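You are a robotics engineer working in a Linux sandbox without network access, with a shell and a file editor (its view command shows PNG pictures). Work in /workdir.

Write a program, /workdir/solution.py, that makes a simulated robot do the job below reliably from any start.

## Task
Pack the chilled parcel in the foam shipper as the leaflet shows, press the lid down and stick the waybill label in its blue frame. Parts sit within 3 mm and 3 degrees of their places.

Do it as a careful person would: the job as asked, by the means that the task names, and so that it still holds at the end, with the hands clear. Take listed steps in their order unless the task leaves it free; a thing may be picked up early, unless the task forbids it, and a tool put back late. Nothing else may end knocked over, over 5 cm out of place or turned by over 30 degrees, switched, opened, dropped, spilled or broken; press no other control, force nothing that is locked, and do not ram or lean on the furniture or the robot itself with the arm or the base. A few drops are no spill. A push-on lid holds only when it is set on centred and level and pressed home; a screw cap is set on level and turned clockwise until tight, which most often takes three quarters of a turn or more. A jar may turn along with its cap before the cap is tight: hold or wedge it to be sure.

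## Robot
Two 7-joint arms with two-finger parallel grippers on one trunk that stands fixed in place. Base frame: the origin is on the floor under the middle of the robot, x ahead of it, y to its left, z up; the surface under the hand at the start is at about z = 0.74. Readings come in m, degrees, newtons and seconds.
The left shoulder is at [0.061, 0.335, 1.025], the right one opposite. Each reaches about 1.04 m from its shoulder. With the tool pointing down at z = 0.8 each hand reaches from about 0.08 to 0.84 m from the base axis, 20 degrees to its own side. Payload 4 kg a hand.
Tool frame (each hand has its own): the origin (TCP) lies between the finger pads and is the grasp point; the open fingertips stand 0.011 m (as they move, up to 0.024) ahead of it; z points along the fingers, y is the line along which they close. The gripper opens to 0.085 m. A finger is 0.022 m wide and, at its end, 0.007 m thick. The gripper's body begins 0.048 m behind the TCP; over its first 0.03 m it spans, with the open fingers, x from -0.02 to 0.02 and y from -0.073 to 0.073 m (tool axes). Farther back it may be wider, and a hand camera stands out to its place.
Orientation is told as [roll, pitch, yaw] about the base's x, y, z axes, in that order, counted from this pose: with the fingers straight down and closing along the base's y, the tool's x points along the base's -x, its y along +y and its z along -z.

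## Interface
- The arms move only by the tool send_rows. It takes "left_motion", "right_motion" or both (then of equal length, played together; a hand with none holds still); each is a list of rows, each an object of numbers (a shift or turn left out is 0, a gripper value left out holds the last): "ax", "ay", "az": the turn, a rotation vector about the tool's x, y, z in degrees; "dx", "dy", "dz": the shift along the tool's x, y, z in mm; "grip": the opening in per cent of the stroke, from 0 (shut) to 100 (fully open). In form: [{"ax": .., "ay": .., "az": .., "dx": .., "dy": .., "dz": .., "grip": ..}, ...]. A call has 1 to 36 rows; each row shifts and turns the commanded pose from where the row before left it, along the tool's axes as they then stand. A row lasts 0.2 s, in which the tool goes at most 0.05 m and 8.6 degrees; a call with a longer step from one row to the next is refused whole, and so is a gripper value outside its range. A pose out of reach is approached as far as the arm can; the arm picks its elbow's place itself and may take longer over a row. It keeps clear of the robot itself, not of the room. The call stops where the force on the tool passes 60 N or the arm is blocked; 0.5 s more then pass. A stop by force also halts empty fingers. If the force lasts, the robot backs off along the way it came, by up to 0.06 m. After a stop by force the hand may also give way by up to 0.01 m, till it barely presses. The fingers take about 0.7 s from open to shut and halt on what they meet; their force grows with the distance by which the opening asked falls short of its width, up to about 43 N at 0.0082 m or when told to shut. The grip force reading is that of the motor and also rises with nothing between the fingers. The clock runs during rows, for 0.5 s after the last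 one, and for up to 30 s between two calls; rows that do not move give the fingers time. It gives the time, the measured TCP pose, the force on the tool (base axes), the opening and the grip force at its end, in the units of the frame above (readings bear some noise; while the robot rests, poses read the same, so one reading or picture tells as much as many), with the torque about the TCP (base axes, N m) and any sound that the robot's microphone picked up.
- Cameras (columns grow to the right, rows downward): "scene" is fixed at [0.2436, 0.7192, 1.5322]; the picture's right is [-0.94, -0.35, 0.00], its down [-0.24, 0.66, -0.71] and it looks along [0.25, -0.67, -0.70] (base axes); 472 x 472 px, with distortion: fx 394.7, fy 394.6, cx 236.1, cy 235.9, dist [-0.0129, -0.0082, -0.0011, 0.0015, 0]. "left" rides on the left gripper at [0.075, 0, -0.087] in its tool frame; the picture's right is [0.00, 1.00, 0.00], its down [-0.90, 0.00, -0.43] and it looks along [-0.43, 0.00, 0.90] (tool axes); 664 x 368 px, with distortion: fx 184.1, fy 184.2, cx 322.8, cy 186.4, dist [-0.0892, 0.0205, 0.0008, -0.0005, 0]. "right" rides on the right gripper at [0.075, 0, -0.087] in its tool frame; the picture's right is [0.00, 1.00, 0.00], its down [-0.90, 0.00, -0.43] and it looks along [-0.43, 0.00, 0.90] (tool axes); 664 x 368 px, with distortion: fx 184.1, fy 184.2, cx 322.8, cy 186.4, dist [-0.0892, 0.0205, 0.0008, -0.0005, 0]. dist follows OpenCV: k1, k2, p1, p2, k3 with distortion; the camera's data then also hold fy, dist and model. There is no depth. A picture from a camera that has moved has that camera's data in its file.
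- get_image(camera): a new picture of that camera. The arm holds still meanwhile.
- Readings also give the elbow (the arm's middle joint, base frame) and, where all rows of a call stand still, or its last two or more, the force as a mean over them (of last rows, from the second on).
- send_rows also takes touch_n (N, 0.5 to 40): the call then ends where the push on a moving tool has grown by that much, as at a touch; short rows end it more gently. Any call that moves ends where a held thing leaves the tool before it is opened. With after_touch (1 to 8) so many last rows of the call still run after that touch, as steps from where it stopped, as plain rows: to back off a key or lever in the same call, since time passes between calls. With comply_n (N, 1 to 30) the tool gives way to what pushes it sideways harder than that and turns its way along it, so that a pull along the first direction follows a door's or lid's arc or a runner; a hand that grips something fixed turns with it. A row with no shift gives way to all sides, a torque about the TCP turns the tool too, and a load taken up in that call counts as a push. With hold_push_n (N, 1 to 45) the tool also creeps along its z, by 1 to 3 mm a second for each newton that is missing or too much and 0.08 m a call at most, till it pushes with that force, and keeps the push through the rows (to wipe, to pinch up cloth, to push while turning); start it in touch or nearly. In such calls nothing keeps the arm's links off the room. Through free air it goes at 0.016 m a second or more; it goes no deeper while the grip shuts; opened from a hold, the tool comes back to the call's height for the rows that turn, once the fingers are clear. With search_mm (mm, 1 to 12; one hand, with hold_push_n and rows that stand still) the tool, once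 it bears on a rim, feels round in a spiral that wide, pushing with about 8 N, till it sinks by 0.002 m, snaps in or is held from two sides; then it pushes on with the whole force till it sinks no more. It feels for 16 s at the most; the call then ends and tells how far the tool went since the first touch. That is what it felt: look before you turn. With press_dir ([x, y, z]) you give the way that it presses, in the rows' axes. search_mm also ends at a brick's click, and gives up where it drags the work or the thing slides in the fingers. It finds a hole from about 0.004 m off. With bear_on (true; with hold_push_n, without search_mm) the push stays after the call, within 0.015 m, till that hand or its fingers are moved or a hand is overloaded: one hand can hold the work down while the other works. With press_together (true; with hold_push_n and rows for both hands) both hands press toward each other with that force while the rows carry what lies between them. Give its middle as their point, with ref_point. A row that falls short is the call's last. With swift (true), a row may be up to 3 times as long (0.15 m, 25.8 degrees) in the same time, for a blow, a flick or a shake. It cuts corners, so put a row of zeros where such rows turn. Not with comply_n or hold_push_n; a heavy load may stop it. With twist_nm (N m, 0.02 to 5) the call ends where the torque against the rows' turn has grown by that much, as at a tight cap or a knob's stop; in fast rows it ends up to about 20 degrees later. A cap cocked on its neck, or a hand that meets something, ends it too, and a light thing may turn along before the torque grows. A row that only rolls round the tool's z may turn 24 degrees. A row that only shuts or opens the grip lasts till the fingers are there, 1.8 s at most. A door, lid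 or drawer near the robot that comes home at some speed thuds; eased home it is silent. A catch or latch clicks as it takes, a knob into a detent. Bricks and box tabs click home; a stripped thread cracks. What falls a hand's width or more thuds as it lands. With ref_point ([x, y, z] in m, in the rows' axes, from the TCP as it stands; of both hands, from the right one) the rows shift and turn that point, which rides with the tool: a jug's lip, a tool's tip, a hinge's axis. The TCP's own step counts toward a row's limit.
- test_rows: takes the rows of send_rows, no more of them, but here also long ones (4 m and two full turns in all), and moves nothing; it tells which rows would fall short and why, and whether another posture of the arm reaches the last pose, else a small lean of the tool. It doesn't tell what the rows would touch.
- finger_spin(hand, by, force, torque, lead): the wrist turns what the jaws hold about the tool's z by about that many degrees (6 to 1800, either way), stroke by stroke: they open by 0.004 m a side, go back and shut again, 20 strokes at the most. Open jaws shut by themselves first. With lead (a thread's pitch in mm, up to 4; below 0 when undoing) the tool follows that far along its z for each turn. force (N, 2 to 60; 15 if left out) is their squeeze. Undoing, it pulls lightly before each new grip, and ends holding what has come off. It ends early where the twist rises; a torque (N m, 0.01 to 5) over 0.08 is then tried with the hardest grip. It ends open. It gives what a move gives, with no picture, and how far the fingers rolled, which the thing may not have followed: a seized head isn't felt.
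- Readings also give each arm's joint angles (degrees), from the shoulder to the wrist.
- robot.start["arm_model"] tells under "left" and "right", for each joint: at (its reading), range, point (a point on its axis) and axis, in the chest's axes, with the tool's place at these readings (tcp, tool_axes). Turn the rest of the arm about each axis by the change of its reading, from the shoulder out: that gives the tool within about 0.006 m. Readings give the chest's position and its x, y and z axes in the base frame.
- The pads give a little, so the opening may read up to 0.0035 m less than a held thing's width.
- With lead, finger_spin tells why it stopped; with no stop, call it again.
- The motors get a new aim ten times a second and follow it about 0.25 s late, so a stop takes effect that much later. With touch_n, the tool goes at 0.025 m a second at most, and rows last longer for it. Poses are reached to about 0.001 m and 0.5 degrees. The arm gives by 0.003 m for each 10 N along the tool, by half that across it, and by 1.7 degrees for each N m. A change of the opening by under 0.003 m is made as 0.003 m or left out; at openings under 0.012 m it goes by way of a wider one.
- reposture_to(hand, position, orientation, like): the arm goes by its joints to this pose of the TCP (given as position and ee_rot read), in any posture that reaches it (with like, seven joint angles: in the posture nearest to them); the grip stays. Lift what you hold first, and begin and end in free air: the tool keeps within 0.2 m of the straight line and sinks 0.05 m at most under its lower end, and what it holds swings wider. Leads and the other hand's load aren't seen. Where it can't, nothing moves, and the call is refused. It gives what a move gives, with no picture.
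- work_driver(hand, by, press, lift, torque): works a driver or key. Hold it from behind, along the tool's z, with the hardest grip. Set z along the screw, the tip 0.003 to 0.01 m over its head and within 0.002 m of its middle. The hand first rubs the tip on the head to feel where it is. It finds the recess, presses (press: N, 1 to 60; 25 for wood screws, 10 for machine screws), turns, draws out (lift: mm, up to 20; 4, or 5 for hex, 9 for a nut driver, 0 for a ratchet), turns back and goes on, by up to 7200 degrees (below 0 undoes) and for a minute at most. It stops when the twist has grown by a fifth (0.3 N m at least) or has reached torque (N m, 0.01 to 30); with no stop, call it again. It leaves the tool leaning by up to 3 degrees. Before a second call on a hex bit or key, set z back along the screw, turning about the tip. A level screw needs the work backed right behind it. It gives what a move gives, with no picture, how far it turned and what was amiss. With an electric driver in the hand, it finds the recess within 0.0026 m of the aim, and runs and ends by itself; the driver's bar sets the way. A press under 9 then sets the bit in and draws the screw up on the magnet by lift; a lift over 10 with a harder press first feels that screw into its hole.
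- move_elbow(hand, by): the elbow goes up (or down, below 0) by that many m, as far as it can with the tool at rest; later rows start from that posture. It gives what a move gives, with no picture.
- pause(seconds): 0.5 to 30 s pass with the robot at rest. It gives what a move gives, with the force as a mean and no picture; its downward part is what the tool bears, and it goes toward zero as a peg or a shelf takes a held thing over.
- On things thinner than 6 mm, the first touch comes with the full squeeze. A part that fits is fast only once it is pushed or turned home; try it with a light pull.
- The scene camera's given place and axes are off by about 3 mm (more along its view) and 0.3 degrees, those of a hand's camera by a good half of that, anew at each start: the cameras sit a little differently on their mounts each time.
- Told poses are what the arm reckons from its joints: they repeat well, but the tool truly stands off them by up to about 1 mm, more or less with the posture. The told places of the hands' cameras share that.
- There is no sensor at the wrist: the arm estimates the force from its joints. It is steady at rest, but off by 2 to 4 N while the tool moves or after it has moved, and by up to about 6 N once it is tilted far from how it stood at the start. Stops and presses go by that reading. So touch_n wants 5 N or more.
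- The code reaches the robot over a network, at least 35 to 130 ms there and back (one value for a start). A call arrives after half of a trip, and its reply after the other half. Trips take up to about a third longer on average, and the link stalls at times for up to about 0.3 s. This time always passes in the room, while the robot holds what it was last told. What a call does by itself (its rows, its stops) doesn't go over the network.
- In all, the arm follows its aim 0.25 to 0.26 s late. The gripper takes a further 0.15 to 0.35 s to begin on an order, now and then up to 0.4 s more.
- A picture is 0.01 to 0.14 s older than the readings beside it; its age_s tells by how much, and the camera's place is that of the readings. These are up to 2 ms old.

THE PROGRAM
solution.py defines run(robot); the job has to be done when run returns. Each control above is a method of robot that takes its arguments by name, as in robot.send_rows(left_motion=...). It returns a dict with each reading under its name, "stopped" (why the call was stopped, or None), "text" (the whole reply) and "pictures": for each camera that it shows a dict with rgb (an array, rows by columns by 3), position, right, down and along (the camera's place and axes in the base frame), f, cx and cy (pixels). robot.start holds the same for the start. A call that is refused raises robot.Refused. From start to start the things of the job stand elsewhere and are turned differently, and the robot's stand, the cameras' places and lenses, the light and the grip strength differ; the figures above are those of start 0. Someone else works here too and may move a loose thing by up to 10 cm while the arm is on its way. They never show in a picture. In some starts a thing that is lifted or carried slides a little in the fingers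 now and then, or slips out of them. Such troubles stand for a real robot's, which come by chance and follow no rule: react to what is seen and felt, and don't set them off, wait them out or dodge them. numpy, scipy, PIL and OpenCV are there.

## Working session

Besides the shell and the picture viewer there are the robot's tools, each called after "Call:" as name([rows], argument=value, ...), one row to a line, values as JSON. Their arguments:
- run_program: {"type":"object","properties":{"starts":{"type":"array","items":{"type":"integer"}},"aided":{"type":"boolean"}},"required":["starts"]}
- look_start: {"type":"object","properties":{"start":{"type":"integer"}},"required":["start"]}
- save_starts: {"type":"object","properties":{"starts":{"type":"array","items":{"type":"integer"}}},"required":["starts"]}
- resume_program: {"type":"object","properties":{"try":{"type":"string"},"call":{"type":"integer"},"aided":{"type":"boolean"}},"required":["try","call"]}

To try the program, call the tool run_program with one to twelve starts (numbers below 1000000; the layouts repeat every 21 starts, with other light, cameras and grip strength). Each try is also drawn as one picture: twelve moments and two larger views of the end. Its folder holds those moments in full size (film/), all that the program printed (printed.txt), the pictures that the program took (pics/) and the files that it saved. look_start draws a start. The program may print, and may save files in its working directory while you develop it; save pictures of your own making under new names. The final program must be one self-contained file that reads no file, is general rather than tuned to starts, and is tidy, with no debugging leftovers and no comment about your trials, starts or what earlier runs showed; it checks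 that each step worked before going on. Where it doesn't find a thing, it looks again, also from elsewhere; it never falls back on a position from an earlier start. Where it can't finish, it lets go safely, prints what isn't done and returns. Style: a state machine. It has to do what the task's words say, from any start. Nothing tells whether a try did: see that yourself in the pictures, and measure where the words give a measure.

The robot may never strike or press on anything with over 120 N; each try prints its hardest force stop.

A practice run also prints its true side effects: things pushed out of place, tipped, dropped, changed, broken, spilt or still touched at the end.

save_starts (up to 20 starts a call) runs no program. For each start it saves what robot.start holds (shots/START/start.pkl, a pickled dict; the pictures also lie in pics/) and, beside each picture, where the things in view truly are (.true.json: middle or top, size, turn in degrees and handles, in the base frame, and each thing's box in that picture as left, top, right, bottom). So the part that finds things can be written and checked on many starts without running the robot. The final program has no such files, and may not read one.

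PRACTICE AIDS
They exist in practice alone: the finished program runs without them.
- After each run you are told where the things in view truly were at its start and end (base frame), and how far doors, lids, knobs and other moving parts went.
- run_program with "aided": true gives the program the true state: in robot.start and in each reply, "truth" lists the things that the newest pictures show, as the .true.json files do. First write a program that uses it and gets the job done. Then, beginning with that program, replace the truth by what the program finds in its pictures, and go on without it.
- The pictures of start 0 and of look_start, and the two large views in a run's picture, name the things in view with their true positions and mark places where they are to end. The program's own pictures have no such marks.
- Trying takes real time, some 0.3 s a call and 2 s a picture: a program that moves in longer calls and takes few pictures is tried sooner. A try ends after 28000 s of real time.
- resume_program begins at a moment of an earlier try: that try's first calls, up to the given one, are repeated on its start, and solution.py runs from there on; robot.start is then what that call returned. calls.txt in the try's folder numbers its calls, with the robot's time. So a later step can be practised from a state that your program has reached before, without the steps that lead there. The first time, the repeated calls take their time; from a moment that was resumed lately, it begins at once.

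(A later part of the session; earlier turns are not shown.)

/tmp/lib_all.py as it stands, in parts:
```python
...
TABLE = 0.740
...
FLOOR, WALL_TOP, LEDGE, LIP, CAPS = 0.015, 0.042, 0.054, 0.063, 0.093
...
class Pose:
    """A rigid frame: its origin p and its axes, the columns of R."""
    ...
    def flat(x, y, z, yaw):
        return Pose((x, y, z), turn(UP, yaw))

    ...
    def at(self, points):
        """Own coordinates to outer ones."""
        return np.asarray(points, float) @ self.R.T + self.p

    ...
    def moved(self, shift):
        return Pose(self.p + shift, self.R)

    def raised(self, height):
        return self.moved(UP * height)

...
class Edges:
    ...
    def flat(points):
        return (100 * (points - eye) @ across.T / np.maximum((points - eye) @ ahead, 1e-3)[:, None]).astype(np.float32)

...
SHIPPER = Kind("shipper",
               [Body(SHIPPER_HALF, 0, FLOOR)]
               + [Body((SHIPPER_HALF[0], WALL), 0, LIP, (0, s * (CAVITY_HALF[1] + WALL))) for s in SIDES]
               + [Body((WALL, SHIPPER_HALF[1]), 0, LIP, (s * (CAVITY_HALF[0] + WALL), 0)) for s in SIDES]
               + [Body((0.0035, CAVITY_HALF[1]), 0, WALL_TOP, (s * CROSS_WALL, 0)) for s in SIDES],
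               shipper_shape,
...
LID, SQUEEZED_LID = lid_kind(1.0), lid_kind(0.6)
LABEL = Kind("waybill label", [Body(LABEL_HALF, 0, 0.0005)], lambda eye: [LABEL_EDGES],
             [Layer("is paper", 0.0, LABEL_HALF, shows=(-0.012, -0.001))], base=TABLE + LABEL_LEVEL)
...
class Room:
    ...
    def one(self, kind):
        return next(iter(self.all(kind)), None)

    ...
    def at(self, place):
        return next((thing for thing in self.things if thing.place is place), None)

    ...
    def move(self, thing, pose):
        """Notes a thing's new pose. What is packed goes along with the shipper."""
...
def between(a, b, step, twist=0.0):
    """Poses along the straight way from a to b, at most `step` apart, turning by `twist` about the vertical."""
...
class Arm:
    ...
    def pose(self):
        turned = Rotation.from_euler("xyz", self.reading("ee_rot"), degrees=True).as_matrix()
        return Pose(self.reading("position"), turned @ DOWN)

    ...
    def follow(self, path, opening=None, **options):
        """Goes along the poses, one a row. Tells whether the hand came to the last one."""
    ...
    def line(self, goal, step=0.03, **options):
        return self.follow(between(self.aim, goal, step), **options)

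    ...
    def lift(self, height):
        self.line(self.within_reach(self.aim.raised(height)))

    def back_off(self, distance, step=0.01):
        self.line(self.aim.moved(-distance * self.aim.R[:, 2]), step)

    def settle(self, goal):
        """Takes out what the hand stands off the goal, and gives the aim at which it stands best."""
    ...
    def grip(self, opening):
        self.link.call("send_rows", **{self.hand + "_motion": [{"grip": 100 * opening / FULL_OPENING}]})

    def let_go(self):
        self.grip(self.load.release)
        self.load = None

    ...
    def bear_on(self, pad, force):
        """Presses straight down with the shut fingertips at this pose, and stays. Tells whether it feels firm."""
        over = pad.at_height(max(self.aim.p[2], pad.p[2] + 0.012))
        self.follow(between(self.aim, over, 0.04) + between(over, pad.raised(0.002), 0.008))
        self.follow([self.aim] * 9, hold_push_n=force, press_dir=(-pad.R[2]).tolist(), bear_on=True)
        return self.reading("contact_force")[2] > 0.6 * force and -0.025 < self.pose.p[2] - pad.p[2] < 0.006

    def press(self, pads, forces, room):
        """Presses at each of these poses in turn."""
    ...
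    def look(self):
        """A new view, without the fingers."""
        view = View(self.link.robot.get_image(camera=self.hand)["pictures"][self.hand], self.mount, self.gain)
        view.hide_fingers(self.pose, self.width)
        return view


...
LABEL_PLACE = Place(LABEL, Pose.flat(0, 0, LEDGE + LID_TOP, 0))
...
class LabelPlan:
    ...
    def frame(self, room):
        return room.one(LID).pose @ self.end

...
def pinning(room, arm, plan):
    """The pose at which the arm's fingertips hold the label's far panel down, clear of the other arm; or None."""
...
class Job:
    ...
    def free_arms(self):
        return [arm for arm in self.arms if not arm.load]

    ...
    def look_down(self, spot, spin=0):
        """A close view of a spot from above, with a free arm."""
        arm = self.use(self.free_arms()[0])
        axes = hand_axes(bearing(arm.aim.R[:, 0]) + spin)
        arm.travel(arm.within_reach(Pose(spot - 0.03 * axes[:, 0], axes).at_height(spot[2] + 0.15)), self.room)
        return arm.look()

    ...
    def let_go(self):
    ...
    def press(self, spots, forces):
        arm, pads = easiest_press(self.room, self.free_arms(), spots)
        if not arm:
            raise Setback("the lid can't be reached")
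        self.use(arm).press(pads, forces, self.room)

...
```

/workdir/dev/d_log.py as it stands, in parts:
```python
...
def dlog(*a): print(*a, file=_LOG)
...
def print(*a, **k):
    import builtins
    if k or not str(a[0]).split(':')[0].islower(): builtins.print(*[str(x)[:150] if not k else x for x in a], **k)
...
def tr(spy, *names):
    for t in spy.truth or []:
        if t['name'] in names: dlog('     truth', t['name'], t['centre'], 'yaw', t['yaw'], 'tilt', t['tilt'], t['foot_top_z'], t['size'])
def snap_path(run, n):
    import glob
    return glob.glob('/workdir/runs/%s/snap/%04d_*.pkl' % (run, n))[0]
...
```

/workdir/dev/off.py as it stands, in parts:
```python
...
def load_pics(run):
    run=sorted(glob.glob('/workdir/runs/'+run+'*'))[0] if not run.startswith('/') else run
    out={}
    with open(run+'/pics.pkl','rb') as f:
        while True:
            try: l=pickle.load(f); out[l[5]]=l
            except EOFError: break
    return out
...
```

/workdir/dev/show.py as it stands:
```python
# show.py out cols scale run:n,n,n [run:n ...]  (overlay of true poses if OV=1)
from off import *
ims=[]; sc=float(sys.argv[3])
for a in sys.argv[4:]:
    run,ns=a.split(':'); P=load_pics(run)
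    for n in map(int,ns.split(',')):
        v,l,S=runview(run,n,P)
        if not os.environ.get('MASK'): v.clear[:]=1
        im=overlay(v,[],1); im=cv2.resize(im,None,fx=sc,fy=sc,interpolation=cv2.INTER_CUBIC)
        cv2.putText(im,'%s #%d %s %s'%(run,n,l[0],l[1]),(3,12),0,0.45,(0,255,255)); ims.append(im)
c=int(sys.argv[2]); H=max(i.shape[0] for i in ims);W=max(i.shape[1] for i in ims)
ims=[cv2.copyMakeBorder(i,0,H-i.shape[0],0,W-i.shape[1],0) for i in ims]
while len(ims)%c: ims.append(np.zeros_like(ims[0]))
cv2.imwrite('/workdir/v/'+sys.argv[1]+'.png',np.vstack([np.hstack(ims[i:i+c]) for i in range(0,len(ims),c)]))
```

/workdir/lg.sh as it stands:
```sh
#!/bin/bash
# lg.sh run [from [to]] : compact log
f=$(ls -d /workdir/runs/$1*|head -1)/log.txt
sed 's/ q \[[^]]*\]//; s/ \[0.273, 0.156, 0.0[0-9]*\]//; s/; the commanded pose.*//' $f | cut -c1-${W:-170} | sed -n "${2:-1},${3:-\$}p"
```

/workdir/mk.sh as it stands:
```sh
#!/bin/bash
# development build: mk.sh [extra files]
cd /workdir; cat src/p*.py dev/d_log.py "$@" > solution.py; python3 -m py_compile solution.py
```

View /workdir/v/old.png

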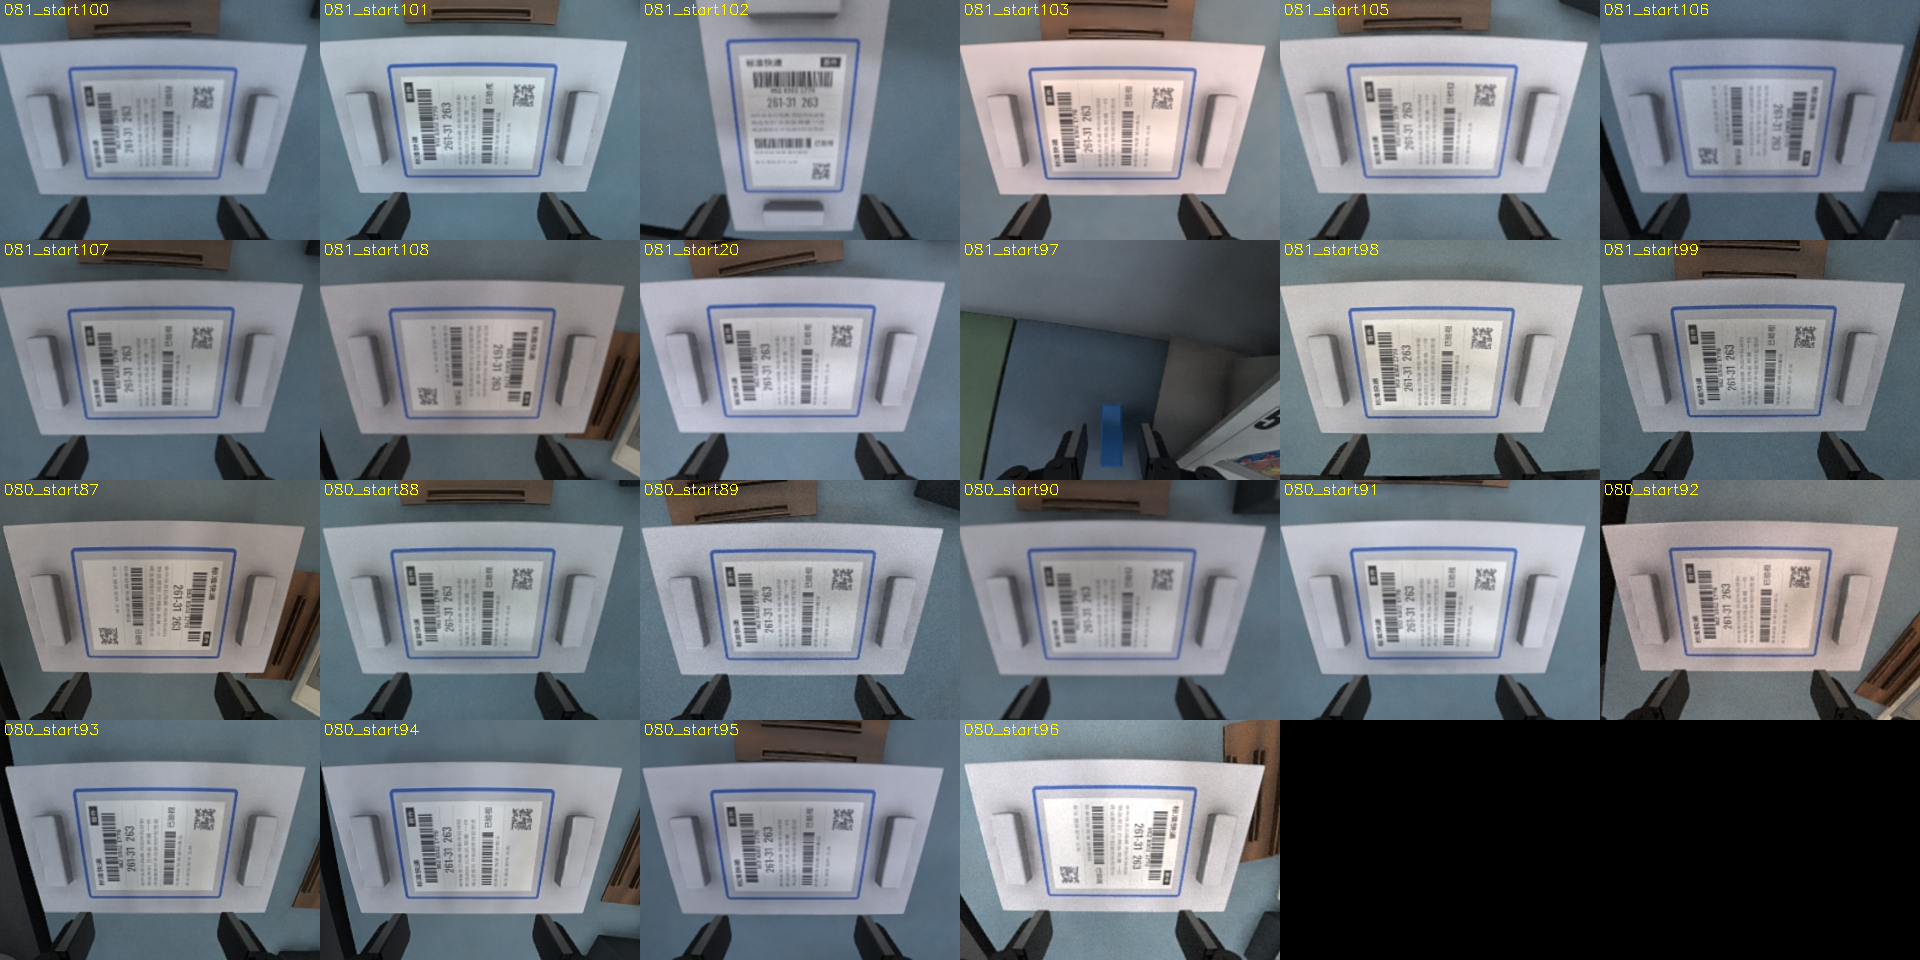

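View /workdir/runs/087_start115/film.png

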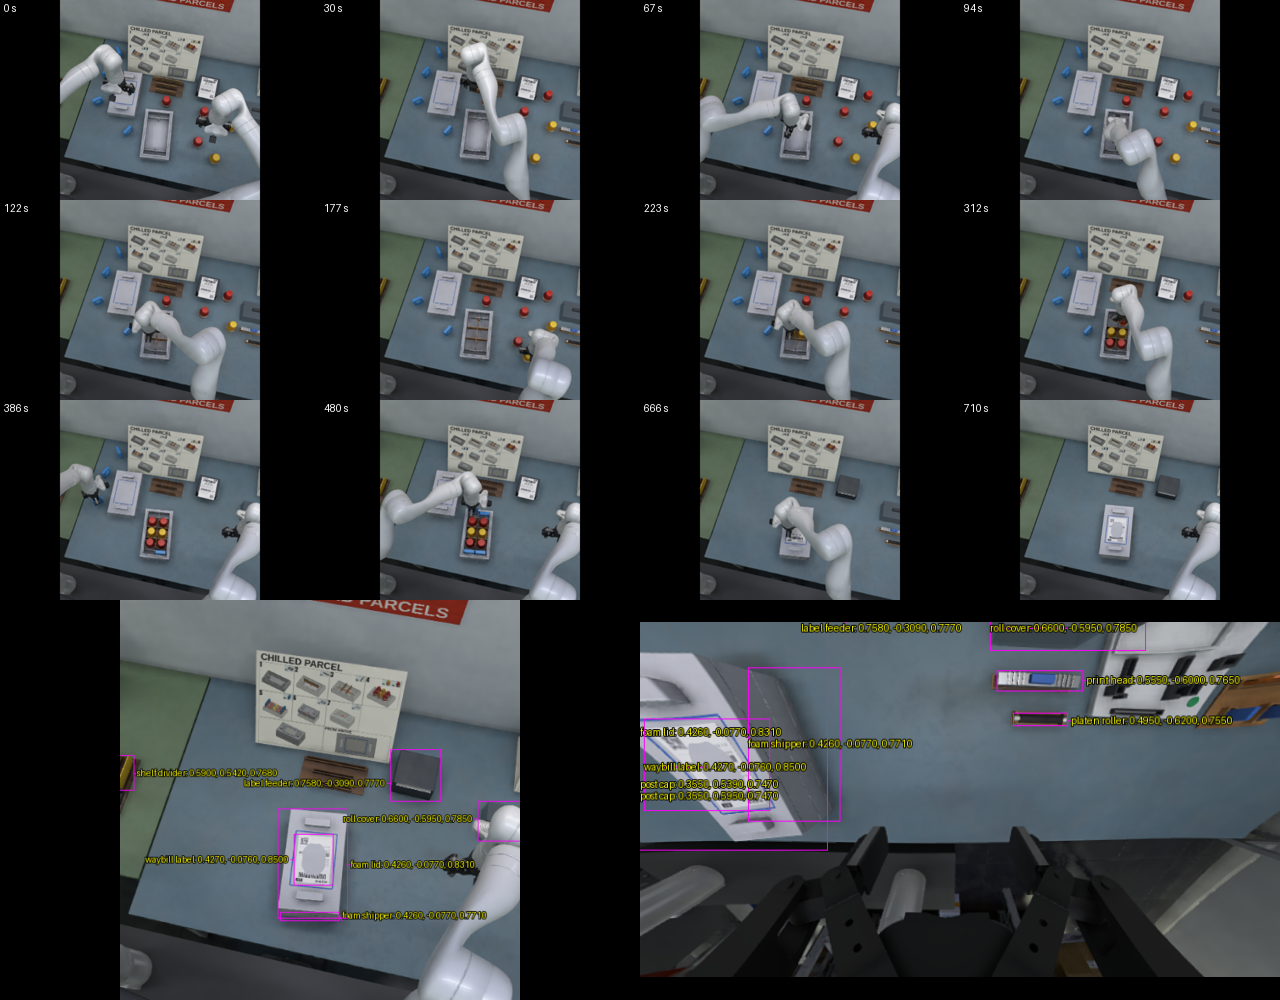

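```bash
cd /workdir && awk '{print $1,$2,$4}' runs/087_start115/calls.txt | sed -n 380,412p | tr '\n' ';'; echo; W=150 ./lg.sh 082_start73 | grep -A16 "== stick_label"; grep -n "lid" runs/082_start73/log.txt | tail -2 | cut -c1-200
```

```text
380 561.8 test_rows;381 566.0 send_rows;382 566.1 get_image;383 566.3 test_rows;384 573.1 send_rows;385 577.1 send_rows;386 577.2 get_image;387 578.9 send_rows;388 579.0 get_image;389 580.4 send_rows;390 580.5 get_image;391 582.8 send_rows;392 582.9 get_image;393 586.0 send_rows;394 588.6 send_rows;395 590.4 send_rows;396 593.0 send_rows;397 594.3 send_rows;398 598.7 send_rows;399 600.5 send_rows;400 602.5 send_rows;401 605.3 send_rows;402 606.5 send_rows;403 606.8 test_rows;404 611.2 send_rows;405 612.2 send_rows;406 612.3 test_rows;407 614.4 send_rows;408 616.2 send_rows;409 618.8 send_rows;410 620.2 send_rows;411 622.0 send_rows;412 624.6 send_rows;
== stick_label #376 t548.7 
  #377 t551.0 send_ r n7 [0.4655, -0.07, 0.9211] F [0.1, 1.6, -0.3] w 0.0004 22.2 
  #378 pic left | label-lid [11.0, -0.3, 51.0] yaw -1.0 tilt 30 z [0.85, 0.915] lid tilt 0 | lid true-believed [1.3, 0.5, -0.0]
     fit[sight_frame] share 1.00 n129 shift [1.0, 0.2, 0.0] turn 0.0
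     match [-1.3, -0.6, -0.1, 10.0] 0.98
  #379 t552.3 send_ r n2 [0.4643, -0.0706, 0.9217] F [0.5, 0.6, -2.2] w 0.0004 22.8 
  #380 pic left | label-lid [12.0, -0.4, 52.0] yaw -1.0 tilt 30 z [0.85, 0.915] lid tilt 0 | lid true-believed [1.3, 0.5, -0.0]
     fit[sight_frame] share 1.00 n129 shift [1.0, 0.2, 0.0] turn 0.0
     match [-0.2, 0.2, -0.1, 11.0] 0.96
  #381 t555.4 send_ r n11 [0.471, -0.0702, 0.8971] F [-0.9, 0.9, 0.6] w 0.0004 22.9 
  #382 t556.5 send_ r n1 [0.471, -0.0704, 0.8974] F [1.1, 1.3, 0.6] w 0.0121 0.2 
  #383 t560.9 send_ r n19 [0.4963, -0.0675, 0.8975] F [-1.0, 1.4, 0.0] w 0.0121 0.0 
  #384 t562.6 send_ r n6 [0.5078, -0.0657, 0.9142] F [-0.6, 2.0, 0.9] w 0.0121 0.1 
  #385 t564.9 send_ r n3 [0.5078, -0.0669, 0.9538] F [-1.4, 1.5, -0.8] w 0.0121 0.1 right hand out of reach, approached as far as the arm can: row 2 (
== choose #385 t564.9 
== press_label #385 t564.9 
  #387 t569.4 send_ l n18 [0.42, 0.4496, 1.0199] F [-2.9, 1.2, -0.9] w 0.0847 0.0 
646:     fit[inspect_lid] share 1.00 n303 shift [3.1, 1.6, -0.7] turn 0.2
650:  #440 pic right | label-lid [0.0, 0.0, 19.0] yaw -1.0 tilt 0 z [0.85, 0.85] lid tilt 0 | lid true-believed [1.1, -0.2, -0.0]
```

```bash
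cd /workdir && cat > dev/x42.py <<'E'
RESUME = (snap_path('082_start73', 376), 'stick_label')
MODE = 'asis'
def HOOK(job, spy):
    spy.n = 393
    plan, arm, room, watcher = job.plan, job.plan.arm, job.room, job.free_arms()[0]
    for a in job.arms: a.aim = a.pose
    t = [t for t in spy.start['truth'] if t['name'] == 'foam lid'][0]
    lid = Pose.flat(*t['centre'][:2], TABLE, t['yaw'])
    room.move(room.one(SHIPPER), lid); room.move(room.one(LID), lid.raised(LEDGE))
    def see(what, a=watcher):
        dlog('-- ' + what); a.look(); tr(spy, 'waybill label', 'foam lid')
    post, pad = watcher.aim, pinning(room, watcher, plan)
    over = pad.raised(0.03)
    watcher.line(over, 0.015, opening=0)
    watcher.bear_on(pad, 12)
    if MODE == 'lift': watcher.line(over, 0.01)
    if MODE == 'ease': watcher.line(pad.raised(-0.002), 0.002)
    arm.let_go()
    arm.line(arm.aim.moved(-0.026 * plan.frame(room).R[:, 0]), 0.0015)
    arm.back_off(0.02, 0.005)
    arm.lift(0.06)
    see('drawn')
    watcher.follow(between(watcher.aim, over, 0.01) + between(over, post, 0.02))
    see('post')
    arm.grip(0)
    plan.thing.pose, plan.thing.place = plan.frame(room), LABEL_PLACE
    job.plan = None
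    see('top', job.arms[0]) if job.look_down(room.one(LID).pose.p) is None else None
    spots = [(x, y, 0) for x in (0.026, 0.052, 0, -0.026, -0.052) for y in (0, 0.034, -0.034)]
    for k in range(0, 15, 3):
        job.press(room.one(LABEL).pose.at(spots[k:k + 3]), itertools.repeat(12))
        job.look_down(room.one(LID).pose.p); tr(spy, 'waybill label', 'foam lid')
E
./mk.sh dev/x42.py
```

```text
(no output)
```

Call:
resume_program(try="087_start115", call=393, aided=true)

```text
start 115: the program ran to its end; ended at 717 s after 86 calls; force stops 0; side effects: none; picture: runs/088_start115/film.png
truly, at the start (base frame, m): foam shipper middle [0.421, -0.077, 0.771], turned 6.0 degrees; long divider middle [0.763, -0.07, 0.767], turned -90.0 degrees; short divider middle [0.725, -0.07, 0.767], turned -90.0 degrees; short divider middle [0.687, -0.07, 0.767], turned -90.0 degrees; chilli sauce bottle middle [0.604, -0.312, 0.779], turned 128.0 degrees; honey bottle middle [0.357, -0.409, 0.779], turned 121.0 degrees; chilli sauce bottle middle [0.427, -0.305, 0.779], turned 159.0 degrees; chilli sauce bottle middle [0.733, -0.433, 0.779], turned 6.0 degrees; honey bottle middle [0.553, -0.475, 0.779], turned -26.0 degrees; chilli sauce bottle middle [0.623, -0.088, 0.779], turned 74.0 degrees; ice brick middle [0.731, 0.309, 0.774], turned -114.0 degrees; ice brick middle [0.405, 0.085, 0.774], turned -119.0 degrees; ice brick middle [0.884, 0.272, 0.774], turned -55.0 degrees; ice brick middle [0.542, 0.303, 0.774], turned -142.0 degrees; foam lid middle [0.622, 0.157, 0.777], turned 4.0 degrees; waybill label middle [0.74, -0.308, 0.815], turned -92.0 degrees
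truly, at the end (base frame, m): foam shipper middle [0.426, -0.077, 0.771], turned 7.0 degrees; foam lid middle [0.426, -0.077, 0.831], turned 7.0 degrees; waybill label middle [0.427, -0.077, 0.85], turned 97.0 degrees; code plate middle [0.475, 0.57, 0.763], turned -90.0 degrees; post cap middle [0.355, 0.539, 0.747], turned -90.0 degrees; post cap middle [0.355, 0.595, 0.747], turned -90.0 degrees; shelf divider middle [0.59, 0.542, 0.768], turned -90.0 degrees; shelf divider middle [0.59, 0.582, 0.768], turned -90.0 degrees; post cap middle [0.355, 0.651, 0.747], turned -90.0 degrees; label feeder middle [0.758, -0.309, 0.777], turned -92.0 degrees
```

```bash
cd /workdir && W=170 ./lg.sh 088 | grep -v "send_ . n[3467] " | head -70; cd dev; python3 show.py pin 4 0.75 088_start115:$(python3 -c "
from off import *
print(','.join(map(str,sorted(load_pics('088_start115')))))")
```

```text
  #394 t588.9 send_ l n10 [0.3765, -0.0829, 0.9067] F [-2.7, 0.0, 0.5] w 0.0 27.4 
  #396 t593.3 send_ l n10 [0.3769, -0.0836, 0.8674] F [-1.2, -1.0, 9.7] w 0.0 25.5 
  #397 t594.5 send_ r n1 [0.4733, -0.0709, 0.8988] F [-1.0, -0.3, 0.2] w 0.012 0.2 
  #398 t598.9 send_ r n19 [0.4985, -0.0682, 0.8987] F [-2.6, 0.8, -1.2] w 0.012 0.1 
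  #399 t600.5 send_ r n5 [0.5098, -0.0668, 0.9159] F [-0.7, -0.4, 0.8] w 0.012 0.0 
-- drawn
  #401 pic left | label-lid [-1.0, 0.1, 13.0] yaw 1.0 tilt 0 z [0.841, 0.841] lid tilt 0 | lid true-believed [2.0, 0.0, -3.0]
     truth foam lid [0.425, -0.077, 0.828] yaw 6.0 tilt 0 [0.791, 0.865]
     truth waybill label [0.426, -0.077, 0.841] yaw 97.0 tilt 0 [0.841, 0.841] [0.092, 0.13, 0.0]
  #402 t605.5 send_ l n12 [0.259, -0.0957, 0.9244] F [0.1, 0.8, -0.1] w 0.0 27.2 
-- post
  #403 pic left | label-lid [0.0, 0.0, 19.0] yaw 0.0 tilt 0 z [0.849, 0.851] lid tilt 0 | lid true-believed [2.0, 0.0, -0.0]
     truth foam lid [0.425, -0.077, 0.831] yaw 7.0 tilt 0 [0.794, 0.868]
     truth waybill label [0.425, -0.077, 0.85] yaw 97.0 tilt 0 [0.849, 0.851] [0.092, 0.13, 0.0]
  #404 t606.9 send_ r n1 [0.5088, -0.067, 0.9475] F [-0.2, -0.3, -1.2] w 0.0 28.2 
  #406 t611.3 send_ l n18 [0.4197, 0.4504, 1.0195] F [-0.3, -0.5, -0.1] w 0.0853 0.1 
  #409 pic right | label-lid [0.0, 0.0, 19.0] yaw 0.0 tilt 0 z [0.849, 0.851] lid tilt 0 | lid true-believed [2.0, 0.0, -0.0]
  #413 t619.8 send_ r n10 [0.3982, -0.0793, 0.8681] F [-1.0, -1.0, 11.5] w 0.0 25.2 
  #416 t625.6 send_ r n10 [0.402, -0.1142, 0.8674] F [-0.6, -0.6, 11.0] w 0.0 24.7 
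  #419 t631.6 send_ r n10 [0.3938, -0.0458, 0.8677] F [-1.7, 3.1, 11.9] w 0.0 25.1 
  #423 pic right | label-lid [0.0, 0.0, 19.0] yaw 0.0 tilt 0 z [0.849, 0.851] lid tilt 0 | lid true-believed [2.0, 0.0, -0.0]
     truth foam lid [0.425, -0.077, 0.831] yaw 7.0 tilt 0 [0.794, 0.868]
     truth waybill label [0.425, -0.077, 0.85] yaw 97.0 tilt 0 [0.849, 0.851] [0.092, 0.13, 0.0]
  #427 t640.3 send_ r n10 [0.3719, -0.0829, 0.8662] F [0.0, 1.7, 9.8] w 0.0 28.1 
  #430 t646.1 send_ r n10 [0.3757, -0.1168, 0.8661] F [0.1, 0.9, 9.8] w 0.0 24.8 
  #433 t652.1 send_ r n10 [0.3675, -0.049, 0.8662] F [-0.3, 1.9, 10.0] w 0.0 24.8 
  #437 pic right | label-lid [0.0, 0.0, 19.0] yaw 0.0 tilt 0 z [0.849, 0.852] lid tilt 0 | lid true-believed [2.0, 0.0, -0.0]
     truth foam lid [0.425, -0.077, 0.831] yaw 7.0 tilt 0 [0.794, 0.868]
     truth waybill label [0.425, -0.077, 0.85] yaw 97.0 tilt 0 [0.849, 0.852] [0.092, 0.13, 0.0]
  #441 t660.7 send_ r n10 [0.4236, -0.0768, 0.8674] F [-3.2, -0.5, 10.7] w 0.0 24.5 
  #444 t666.5 send_ r n10 [0.4273, -0.1109, 0.8682] F [-0.6, -0.6, 11.1] w 0.0 24.8 
  #447 t672.4 send_ r n10 [0.419, -0.0431, 0.8683] F [1.3, 1.6, 10.5] w 0.0 24.3 
  #451 pic right | label-lid [-1.0, 0.1, 19.0] yaw 0.0 tilt 0 z [0.849, 0.851] lid tilt 0 | lid true-believed [2.0, 0.0, -0.0]
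     truth foam lid [0.425, -0.077, 0.831] yaw 7.0 tilt 0 [0.794, 0.868]
     truth waybill label [0.426, -0.077, 0.85] yaw 97.0 tilt 0 [0.849, 0.851] [0.092, 0.13, 0.0]
  #455 t681.5 send_ r n10 [0.4497, -0.0726, 0.8678] F [-0.8, -0.3, 10.7] w 0.0 25.1 
  #458 t687.3 send_ r n10 [0.453, -0.1075, 0.8666] F [-0.8, 0.3, 10.8] w 0.0 24.8 
  #461 t693.3 send_ r n10 [0.4442, -0.0396, 0.867] F [-1.3, 0.1, 10.8] w 0.0 28.2 
  #465 pic right | label-lid [-1.0, 0.1, 19.0] yaw 0.0 tilt 0 z [0.849, 0.851] lid tilt 0 | lid true-believed [3.0, 0.0, -0.0]
     truth foam lid [0.426, -0.077, 0.831] yaw 7.0 tilt 0 [0.794, 0.868]
     truth waybill label [0.427, -0.077, 0.85] yaw 97.0 tilt 0 [0.849, 0.851] [0.092, 0.13, 0.0]
  #469 t702.0 send_ r n10 [0.4756, -0.07, 0.8679] F [0.4, 1.5, 10.7] w 0.0 24.8 
  #472 t707.8 send_ r n10 [0.4791, -0.105, 0.8666] F [-1.0, -0.9, 11.3] w 0.0 25.1 
  #475 t713.8 send_ r n10 [0.4708, -0.0361, 0.8667] F [0.2, 1.6, 10.1] w 0.0 25.1 
  #479 pic right | label-lid [-1.0, 0.1, 19.0] yaw 0.0 tilt 0 z [0.849, 0.852] lid tilt 0 | lid true-believed [3.0, 0.0, -0.0]
     truth foam lid [0.426, -0.077, 0.831] yaw 7.0 tilt 0 [0.794, 0.868]
     truth waybill label [0.427, -0.077, 0.85] yaw 97.0 tilt 0 [0.849, 0.852] [0.092, 0.13, 0.0]
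== end t716.8
```

View /workdir/v/pin.png

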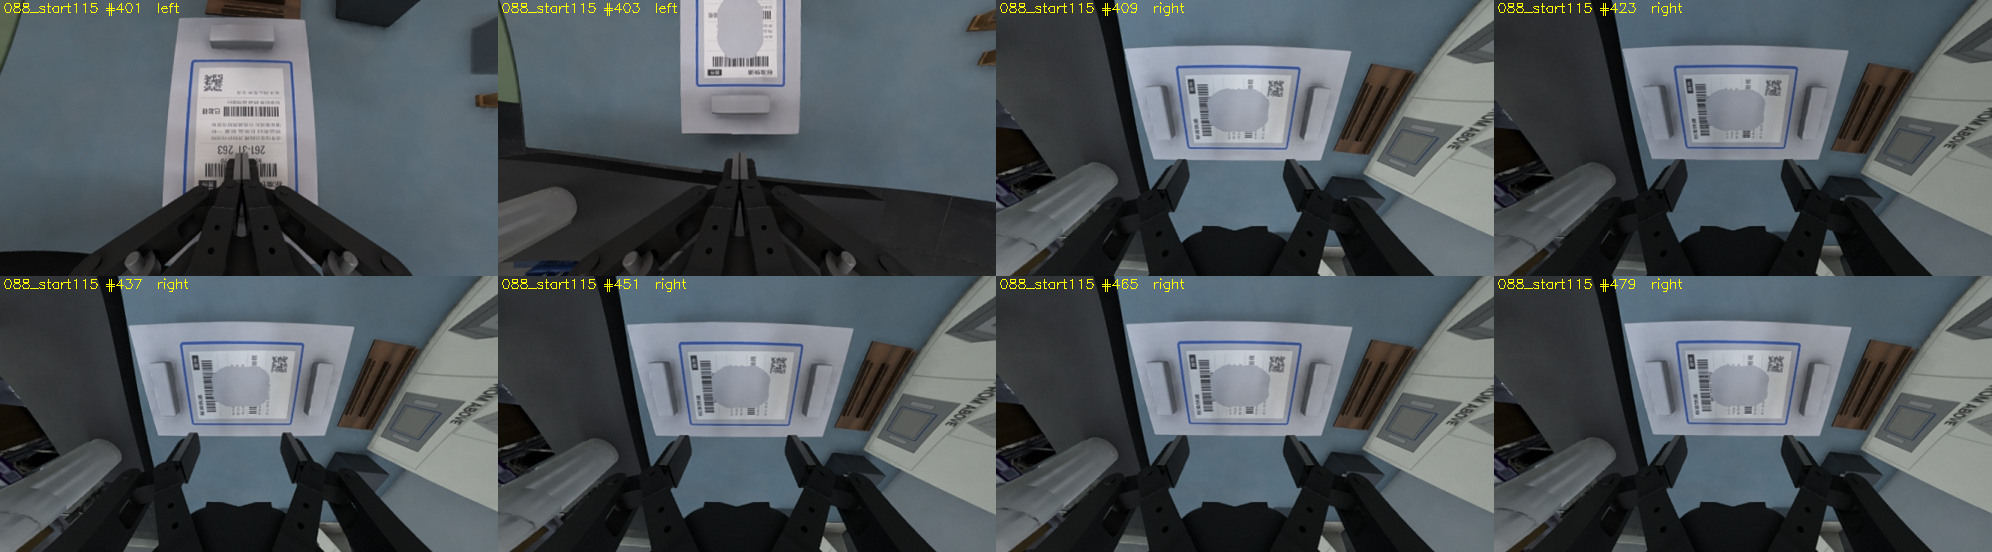

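```bash
cd /workdir && python3 - <<'E'
s=open('dev/x42.py').read()
s=s.replace("MODE = 'asis'","MODE = 'ease'")
s=s.replace("    arm.let_go()\n","    see('pinned'); arm.let_go()\n")
s=s[:s.index("    for k in range(0, 15, 3):")]+"    job.press(room.one(LABEL).pose.at(spots), itertools.repeat(12))\n    job.look_down(room.one(LID).pose.p); tr(spy, 'waybill label', 'foam lid')\n"
open('dev/x42.py','w').write(s)
E
./mk.sh dev/x42.py
```

```text
(no output)
```

Call:
resume_program(try="087_start115", call=393, aided=true)

```text
start 115: the program ran to its end; ended at 708 s after 68 calls; force stops 0; side effects: none; picture: runs/089_start115/film.png
truly, at the start (base frame, m): foam shipper middle [0.421, -0.077, 0.771], turned 6.0 degrees; long divider middle [0.763, -0.07, 0.767], turned -90.0 degrees; short divider middle [0.725, -0.07, 0.767], turned -90.0 degrees; short divider middle [0.687, -0.07, 0.767], turned -90.0 degrees; chilli sauce bottle middle [0.604, -0.312, 0.779], turned 128.0 degrees; honey bottle middle [0.357, -0.409, 0.779], turned 121.0 degrees; chilli sauce bottle middle [0.427, -0.305, 0.779], turned 159.0 degrees; chilli sauce bottle middle [0.733, -0.433, 0.779], turned 6.0 degrees; honey bottle middle [0.553, -0.475, 0.779], turned -26.0 degrees; chilli sauce bottle middle [0.623, -0.088, 0.779], turned 74.0 degrees; ice brick middle [0.731, 0.309, 0.774], turned -114.0 degrees; ice brick middle [0.405, 0.085, 0.774], turned -119.0 degrees; ice brick middle [0.884, 0.272, 0.774], turned -55.0 degrees; ice brick middle [0.542, 0.303, 0.774], turned -142.0 degrees; foam lid middle [0.622, 0.157, 0.777], turned 4.0 degrees; waybill label middle [0.74, -0.308, 0.815], turned -92.0 degrees
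truly, at the end (base frame, m): foam shipper middle [0.426, -0.076, 0.771], turned 7.0 degrees; foam lid middle [0.426, -0.076, 0.831], turned 7.0 degrees; waybill label middle [0.427, -0.076, 0.85], turned 97.0 degrees; code plate middle [0.475, 0.57, 0.763], turned -90.0 degrees; post cap middle [0.355, 0.539, 0.747], turned -90.0 degrees; post cap middle [0.355, 0.595, 0.747], turned -90.0 degrees; shelf divider middle [0.59, 0.542, 0.768], turned -90.0 degrees; shelf divider middle [0.59, 0.582, 0.768], turned -90.0 degrees; post cap middle [0.355, 0.651, 0.747], turned -90.0 degrees; code plate middle [0.475, 0.674, 0.763], turned -90.0 degrees; shelf divider middle [0.59, 0.622, 0.768], turned -90.0 degrees; label feeder middle [0.758, -0.309, 0.777], turned -92.0 degrees
```

```bash
cd /workdir && W=170 ./lg.sh 089 | head -22; W=170 ./lg.sh 089 | tail -4; cd dev; python3 show.py pin 3 0.9 089_start115:$(python3 -c "
from off import *
print(','.join(map(str,sorted(load_pics('089_start115')))))")
```

```text
  #394 t588.9 send_ l n10 [0.3766, -0.0837, 0.9063] F [-2.4, 0.4, 0.5] w 0.0 27.4 
  #395 t590.7 send_ l n6 [0.3763, -0.0838, 0.8787] F [-1.3, -0.4, 0.5] w 0.0 27.3 
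  #396 t593.3 send_ l n10 [0.3767, -0.0839, 0.8673] F [-1.6, -0.9, 10.0] w 0.0 25.2 
  #397 t594.9 send_ l n5 [0.3766, -0.0824, 0.8704] F [-0.4, -1.9, 4.0] w 0.0 24.9 
-- pinned
  #398 pic left | label-lid [10.0, -0.2, 40.0] yaw 1.0 tilt 18 z [0.844, 0.894] lid tilt 0 | lid true-believed [2.0, 0.0, -2.0]
     truth foam lid [0.425, -0.077, 0.829] yaw 6.0 tilt 0 [0.791, 0.866]
     truth waybill label [0.415, -0.078, 0.869] yaw 97.0 tilt 18 [0.844, 0.894] [0.092, 0.13, 0.0]
  #399 t596.2 send_ r n1 [0.4731, -0.0709, 0.8992] F [1.5, 1.6, -0.9] w 0.012 0.0 
  #400 t600.6 send_ r n19 [0.4988, -0.0674, 0.8988] F [-0.9, -0.9, 0.8] w 0.012 0.1 
  #401 t602.2 send_ r n5 [0.5102, -0.0666, 0.9153] F [-1.2, 1.1, -0.8] w 0.012 0.0 
  #402 t604.2 send_ r n3 [0.5091, -0.0671, 0.9475] F [1.7, -0.6, -2.8] w 0.012 0.1 right hand out of reach, approached as far as the arm can: row 2 (row 2: joint 6 at its
-- drawn
  #403 pic left | label-lid [0.0, 0.0, 15.0] yaw 1.0 tilt 0 z [0.845, 0.845] lid tilt 0 | lid true-believed [2.0, 0.0, -1.0]
     truth foam lid [0.425, -0.077, 0.83] yaw 6.0 tilt 0 [0.793, 0.867]
     truth waybill label [0.425, -0.077, 0.845] yaw 97.0 tilt 0 [0.845, 0.845] [0.092, 0.13, 0.0]
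  #404 t607.3 send_ l n12 [0.2591, -0.0959, 0.9292] F [0.1, 0.0, -0.4] w 0.0 27.6 
-- post
  #405 pic left | label-lid [0.0, 0.0, 19.0] yaw 0.0 tilt 0 z [0.85, 0.85] lid tilt 0 | lid true-believed [2.0, 0.0, -0.0]
     truth foam lid [0.425, -0.077, 0.831] yaw 7.0 tilt 0 [0.794, 0.868]
     truth waybill label [0.425, -0.077, 0.85] yaw 97.0 tilt 0 [0.85, 0.85] [0.092, 0.13, 0.0]
  #406 t608.6 send_ r n1 [0.5092, -0.0672, 0.9472] F [1.5, -1.1, -2.2] w 0.0 28.1 
  #461 pic right | label-lid [-1.0, 0.1, 19.0] yaw 0.0 tilt 0 z [0.85, 0.851] lid tilt 0 | lid true-believed [3.0, 1.0, -0.0]
     truth foam lid [0.426, -0.076, 0.831] yaw 7.0 tilt 0 [0.794, 0.868]
     truth waybill label [0.427, -0.076, 0.85] yaw 97.0 tilt 0 [0.85, 0.851] [0.092, 0.13, 0.0]
== end t707.5
```

View /workdir/v/pin.png

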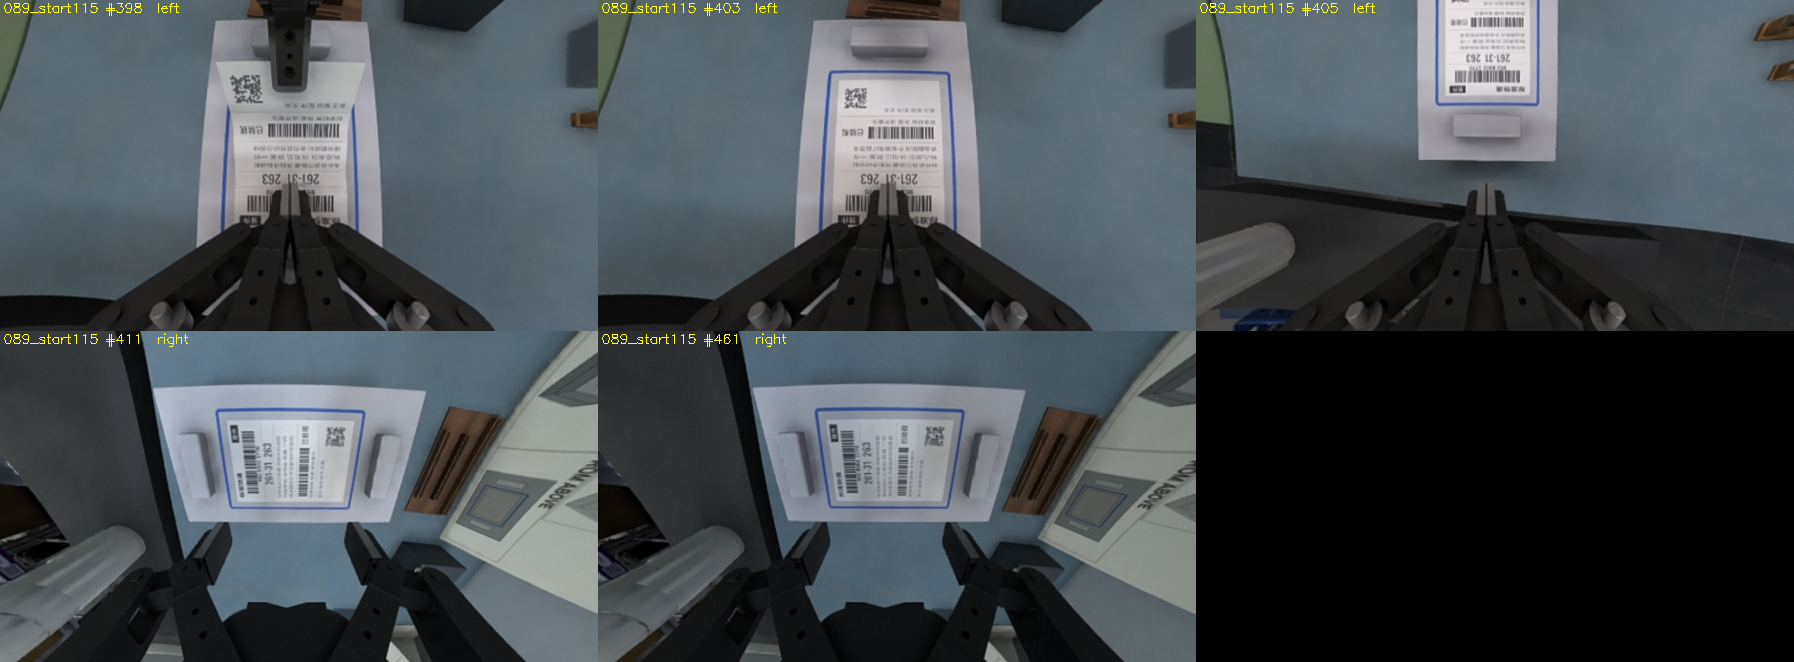

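```bash
cd /workdir && python3 - <<'E'
s=open('dev/x42.py').read()
s=s[:s.index("    watcher.line(over, 0.015")]+'''    if MODE != 'none':
        watcher.line(over, 0.015, opening=0)
        watcher.bear_on(pad, 12)
        watcher.line(pad.raised(-0.003), 0.002); watcher.settle(pad.raised(-0.003))
    dlog('pad', pad.p); see('pinned')
    for k in range(7):
        arm.line(arm.aim.moved(-0.003 * plan.frame(room).R[:, 0]), 0.001)
        spy.pause(seconds=0.5); dlog('   pull', 3 * k + 3, job.link.readings['right_contact_force'], job.link.readings['right_position'])
        watcher.look()
'''
open('dev/x43.py','w').write(s)
E
./mk.sh dev/x43.py
```

```text
(no output)
```

Call:
resume_program(try="087_start115", call=393, aided=true)

```text
start 115: the program ran to its end; ended at 616 s after 28 calls; force stops 0; side effects: cold label is still touched; picture: runs/090_start115/film.png
truly, at the start (base frame, m): foam shipper middle [0.421, -0.077, 0.771], turned 6.0 degrees; long divider middle [0.763, -0.07, 0.767], turned -90.0 degrees; short divider middle [0.725, -0.07, 0.767], turned -90.0 degrees; short divider middle [0.687, -0.07, 0.767], turned -90.0 degrees; chilli sauce bottle middle [0.604, -0.312, 0.779], turned 128.0 degrees; honey bottle middle [0.357, -0.409, 0.779], turned 121.0 degrees; chilli sauce bottle middle [0.427, -0.305, 0.779], turned 159.0 degrees; chilli sauce bottle middle [0.733, -0.433, 0.779], turned 6.0 degrees; honey bottle middle [0.553, -0.475, 0.779], turned -26.0 degrees; chilli sauce bottle middle [0.623, -0.088, 0.779], turned 74.0 degrees; ice brick middle [0.731, 0.309, 0.774], turned -114.0 degrees; ice brick middle [0.405, 0.085, 0.774], turned -119.0 degrees; ice brick middle [0.884, 0.272, 0.774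], turned -55.0 degrees; ice brick middle [0.542, 0.303, 0.774], turned -142.0 degrees; foam lid middle [0.622, 0.157, 0.777], turned 4.0 degrees; waybill label middle [0.74, -0.308, 0.815], turned -92.0 degrees
truly, at the end (base frame, m): foam shipper middle [0.425, -0.077, 0.771], turned 7.0 degrees; foam lid middle [0.426, -0.077, 0.829], turned 7.0 degrees; waybill label middle [0.434, -0.076, 0.869], turned 97.0 degrees; label feeder middle [0.758, -0.309, 0.777], turned -92.0 degrees; leaflet middle [0.888, -0.015, 0.873], turned -88.0 degrees
```

```bash
cd /workdir && W=150 ./lg.sh 090 | grep -v "pause\|truth"; sed -i "s/MODE = 'ease'/MODE = 'none'/" dev/x43.py; ./mk.sh dev/x43.py
```

```text
  #394 t588.8 send_ l n10 [0.3766, -0.0836, 0.9069] F [-2.4, 0.2, 0.3] w 0.0 27.4 
  #395 t590.6 send_ l n6 [0.3767, -0.0835, 0.8785] F [-1.9, -0.2, 0.4] w 0.0 27.7 
  #396 t593.2 send_ l n10 [0.3756, -0.0842, 0.8679] F [-3.1, -0.3, 10.1] w 0.0 24.7 
  #397 t594.6 send_ l n4 [0.3763, -0.0828, 0.8692] F [-2.6, -0.2, 5.1] w 0.0 24.9 
  #398 t595.6 send_ l n2 [0.3766, -0.0818, 0.8717] F [-1.9, 1.2, 2.6] w 0.0 25.4 
  #399 t596.6 send_ l n2 [0.3767, -0.0821, 0.8724] F [-1.2, 1.3, 0.9] w 0.0 25.0 
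pad [ 0.37639878 -0.08272191  0.87604765]
-- pinned
  #400 pic left | label-lid [8.1, 0.0, 40.0] yaw 0.0 tilt 15 z [0.845, 0.894] lid tilt 0 | lid true-believed [0.0, 0.0, -2.0]
  #401 t598.3 send_ r n5 [0.4754, -0.0707, 0.8987] F [-2.9, -1.5, 0.5] w 0.0004 27.4 
   pull 3 [-2.9, -1.5, 0.5] [0.4754, -0.0707, 0.8987]
  #403 pic left | label-lid [7.1, 0.1, 40.0] yaw 0.0 tilt 15 z [0.846, 0.893] lid tilt 0 | lid true-believed [1.0, 0.0, -2.0]
  #404 t601.2 send_ r n5 [0.4786, -0.0702, 0.8984] F [-1.7, 1.7, 1.2] w 0.0004 27.3 
   pull 6 [-1.7, 1.7, 1.2] [0.4786, -0.0702, 0.8984]
  #406 pic left | label-lid [5.1, 0.4, 40.0] yaw 0.0 tilt 15 z [0.846, 0.893] lid tilt 0 | lid true-believed [2.0, 0.0, -2.0]
  #407 t604.0 send_ r n5 [0.4817, -0.0701, 0.8986] F [-3.1, -1.6, -0.9] w 0.0004 27.4 
   pull 9 [-3.1, -1.6, -0.9] [0.4817, -0.0701, 0.8986]
  #409 pic left | label-lid [2.0, -0.2, 40.0] yaw 0.0 tilt 15 z [0.846, 0.893] lid tilt 0 | lid true-believed [2.0, 0.0, -2.0]
  #410 t606.8 send_ r n5 [0.4842, -0.0692, 0.8982] F [-2.8, 0.9, -0.1] w 0.0004 27.3 
   pull 12 [-2.8, 0.9, -0.1] [0.4842, -0.0692, 0.8982]
  #412 pic left | label-lid [-1.0, 0.1, 40.0] yaw 0.0 tilt 15 z [0.846, 0.893] lid tilt 0 | lid true-believed [2.0, 0.0, -2.0]
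  #413 t609.6 send_ r n5 [0.4869, -0.07, 0.8983] F [-3.9, 0.2, 0.7] w 0.0004 27.4 
   pull 15 [-3.9, 0.2, 0.7] [0.4869, -0.07, 0.8983]
  #415 pic left | label-lid [-4.0, 0.5, 40.0] yaw 0.0 tilt 15 z [0.846, 0.893] lid tilt 0 | lid true-believed [2.0, 0.0, -2.0]
  #416 t612.4 send_ r n5 [0.4891, -0.0693, 0.8983] F [-3.7, -1.0, -0.1] w 0.0004 27.4 
   pull 18 [-3.7, -1.0, -0.1] [0.4891, -0.0693, 0.8983]
  #418 pic left | label-lid [-6.1, -0.3, 40.0] yaw 0.0 tilt 13 z [0.845, 0.893] lid tilt 0 | lid true-believed [2.0, 0.0, -2.0]
  #419 t615.2 send_ r n5 [0.4927, -0.0687, 0.8984] F [-3.3, -0.2, -0.5] w 0.0004 27.1 
   pull 21 [-3.3, -0.2, -0.5] [0.4927, -0.0687, 0.8984]
  #421 pic left | label-lid [-8.1, -0.0, 40.0] yaw 0.0 tilt 10 z [0.845, 0.893] lid tilt 1 | lid true-believed [3.0, 0.0, -2.0]
== end t615.2
```

Call:
resume_program(try="087_start115", call=393, aided=true)

```text
start 115: the program ran to its end; ended at 606 s after 22 calls; force stops 0; side effects: cold label is still touched; picture: runs/091_start115/film.png
truly, at the start (base frame, m): foam shipper middle [0.421, -0.077, 0.771], turned 6.0 degrees; long divider middle [0.763, -0.07, 0.767], turned -90.0 degrees; short divider middle [0.725, -0.07, 0.767], turned -90.0 degrees; short divider middle [0.687, -0.07, 0.767], turned -90.0 degrees; chilli sauce bottle middle [0.604, -0.312, 0.779], turned 128.0 degrees; honey bottle middle [0.357, -0.409, 0.779], turned 121.0 degrees; chilli sauce bottle middle [0.427, -0.305, 0.779], turned 159.0 degrees; chilli sauce bottle middle [0.733, -0.433, 0.779], turned 6.0 degrees; honey bottle middle [0.553, -0.475, 0.779], turned -26.0 degrees; chilli sauce bottle middle [0.623, -0.088, 0.779], turned 74.0 degrees; ice brick middle [0.731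, 0.309, 0.774], turned -114.0 degrees; ice brick middle [0.405, 0.085, 0.774], turned -119.0 degrees; ice brick middle [0.884, 0.272, 0.774], turned -55.0 degrees; ice brick middle [0.542, 0.303, 0.774], turned -142.0 degrees; foam lid middle [0.622, 0.157, 0.777], turned 4.0 degrees; waybill label middle [0.74, -0.308, 0.815], turned -92.0 degrees
truly, at the end (base frame, m): foam shipper middle [0.432, -0.077, 0.771], turned 7.0 degrees; foam lid middle [0.442, -0.075, 0.835], turned 7.0 degrees; waybill label middle [0.434, -0.077, 0.874], turned 97.0 degrees; label feeder middle [0.758, -0.309, 0.777], turned -92.0 degrees; leaflet middle [0.888, -0.015, 0.873], turned -88.0 degrees
```

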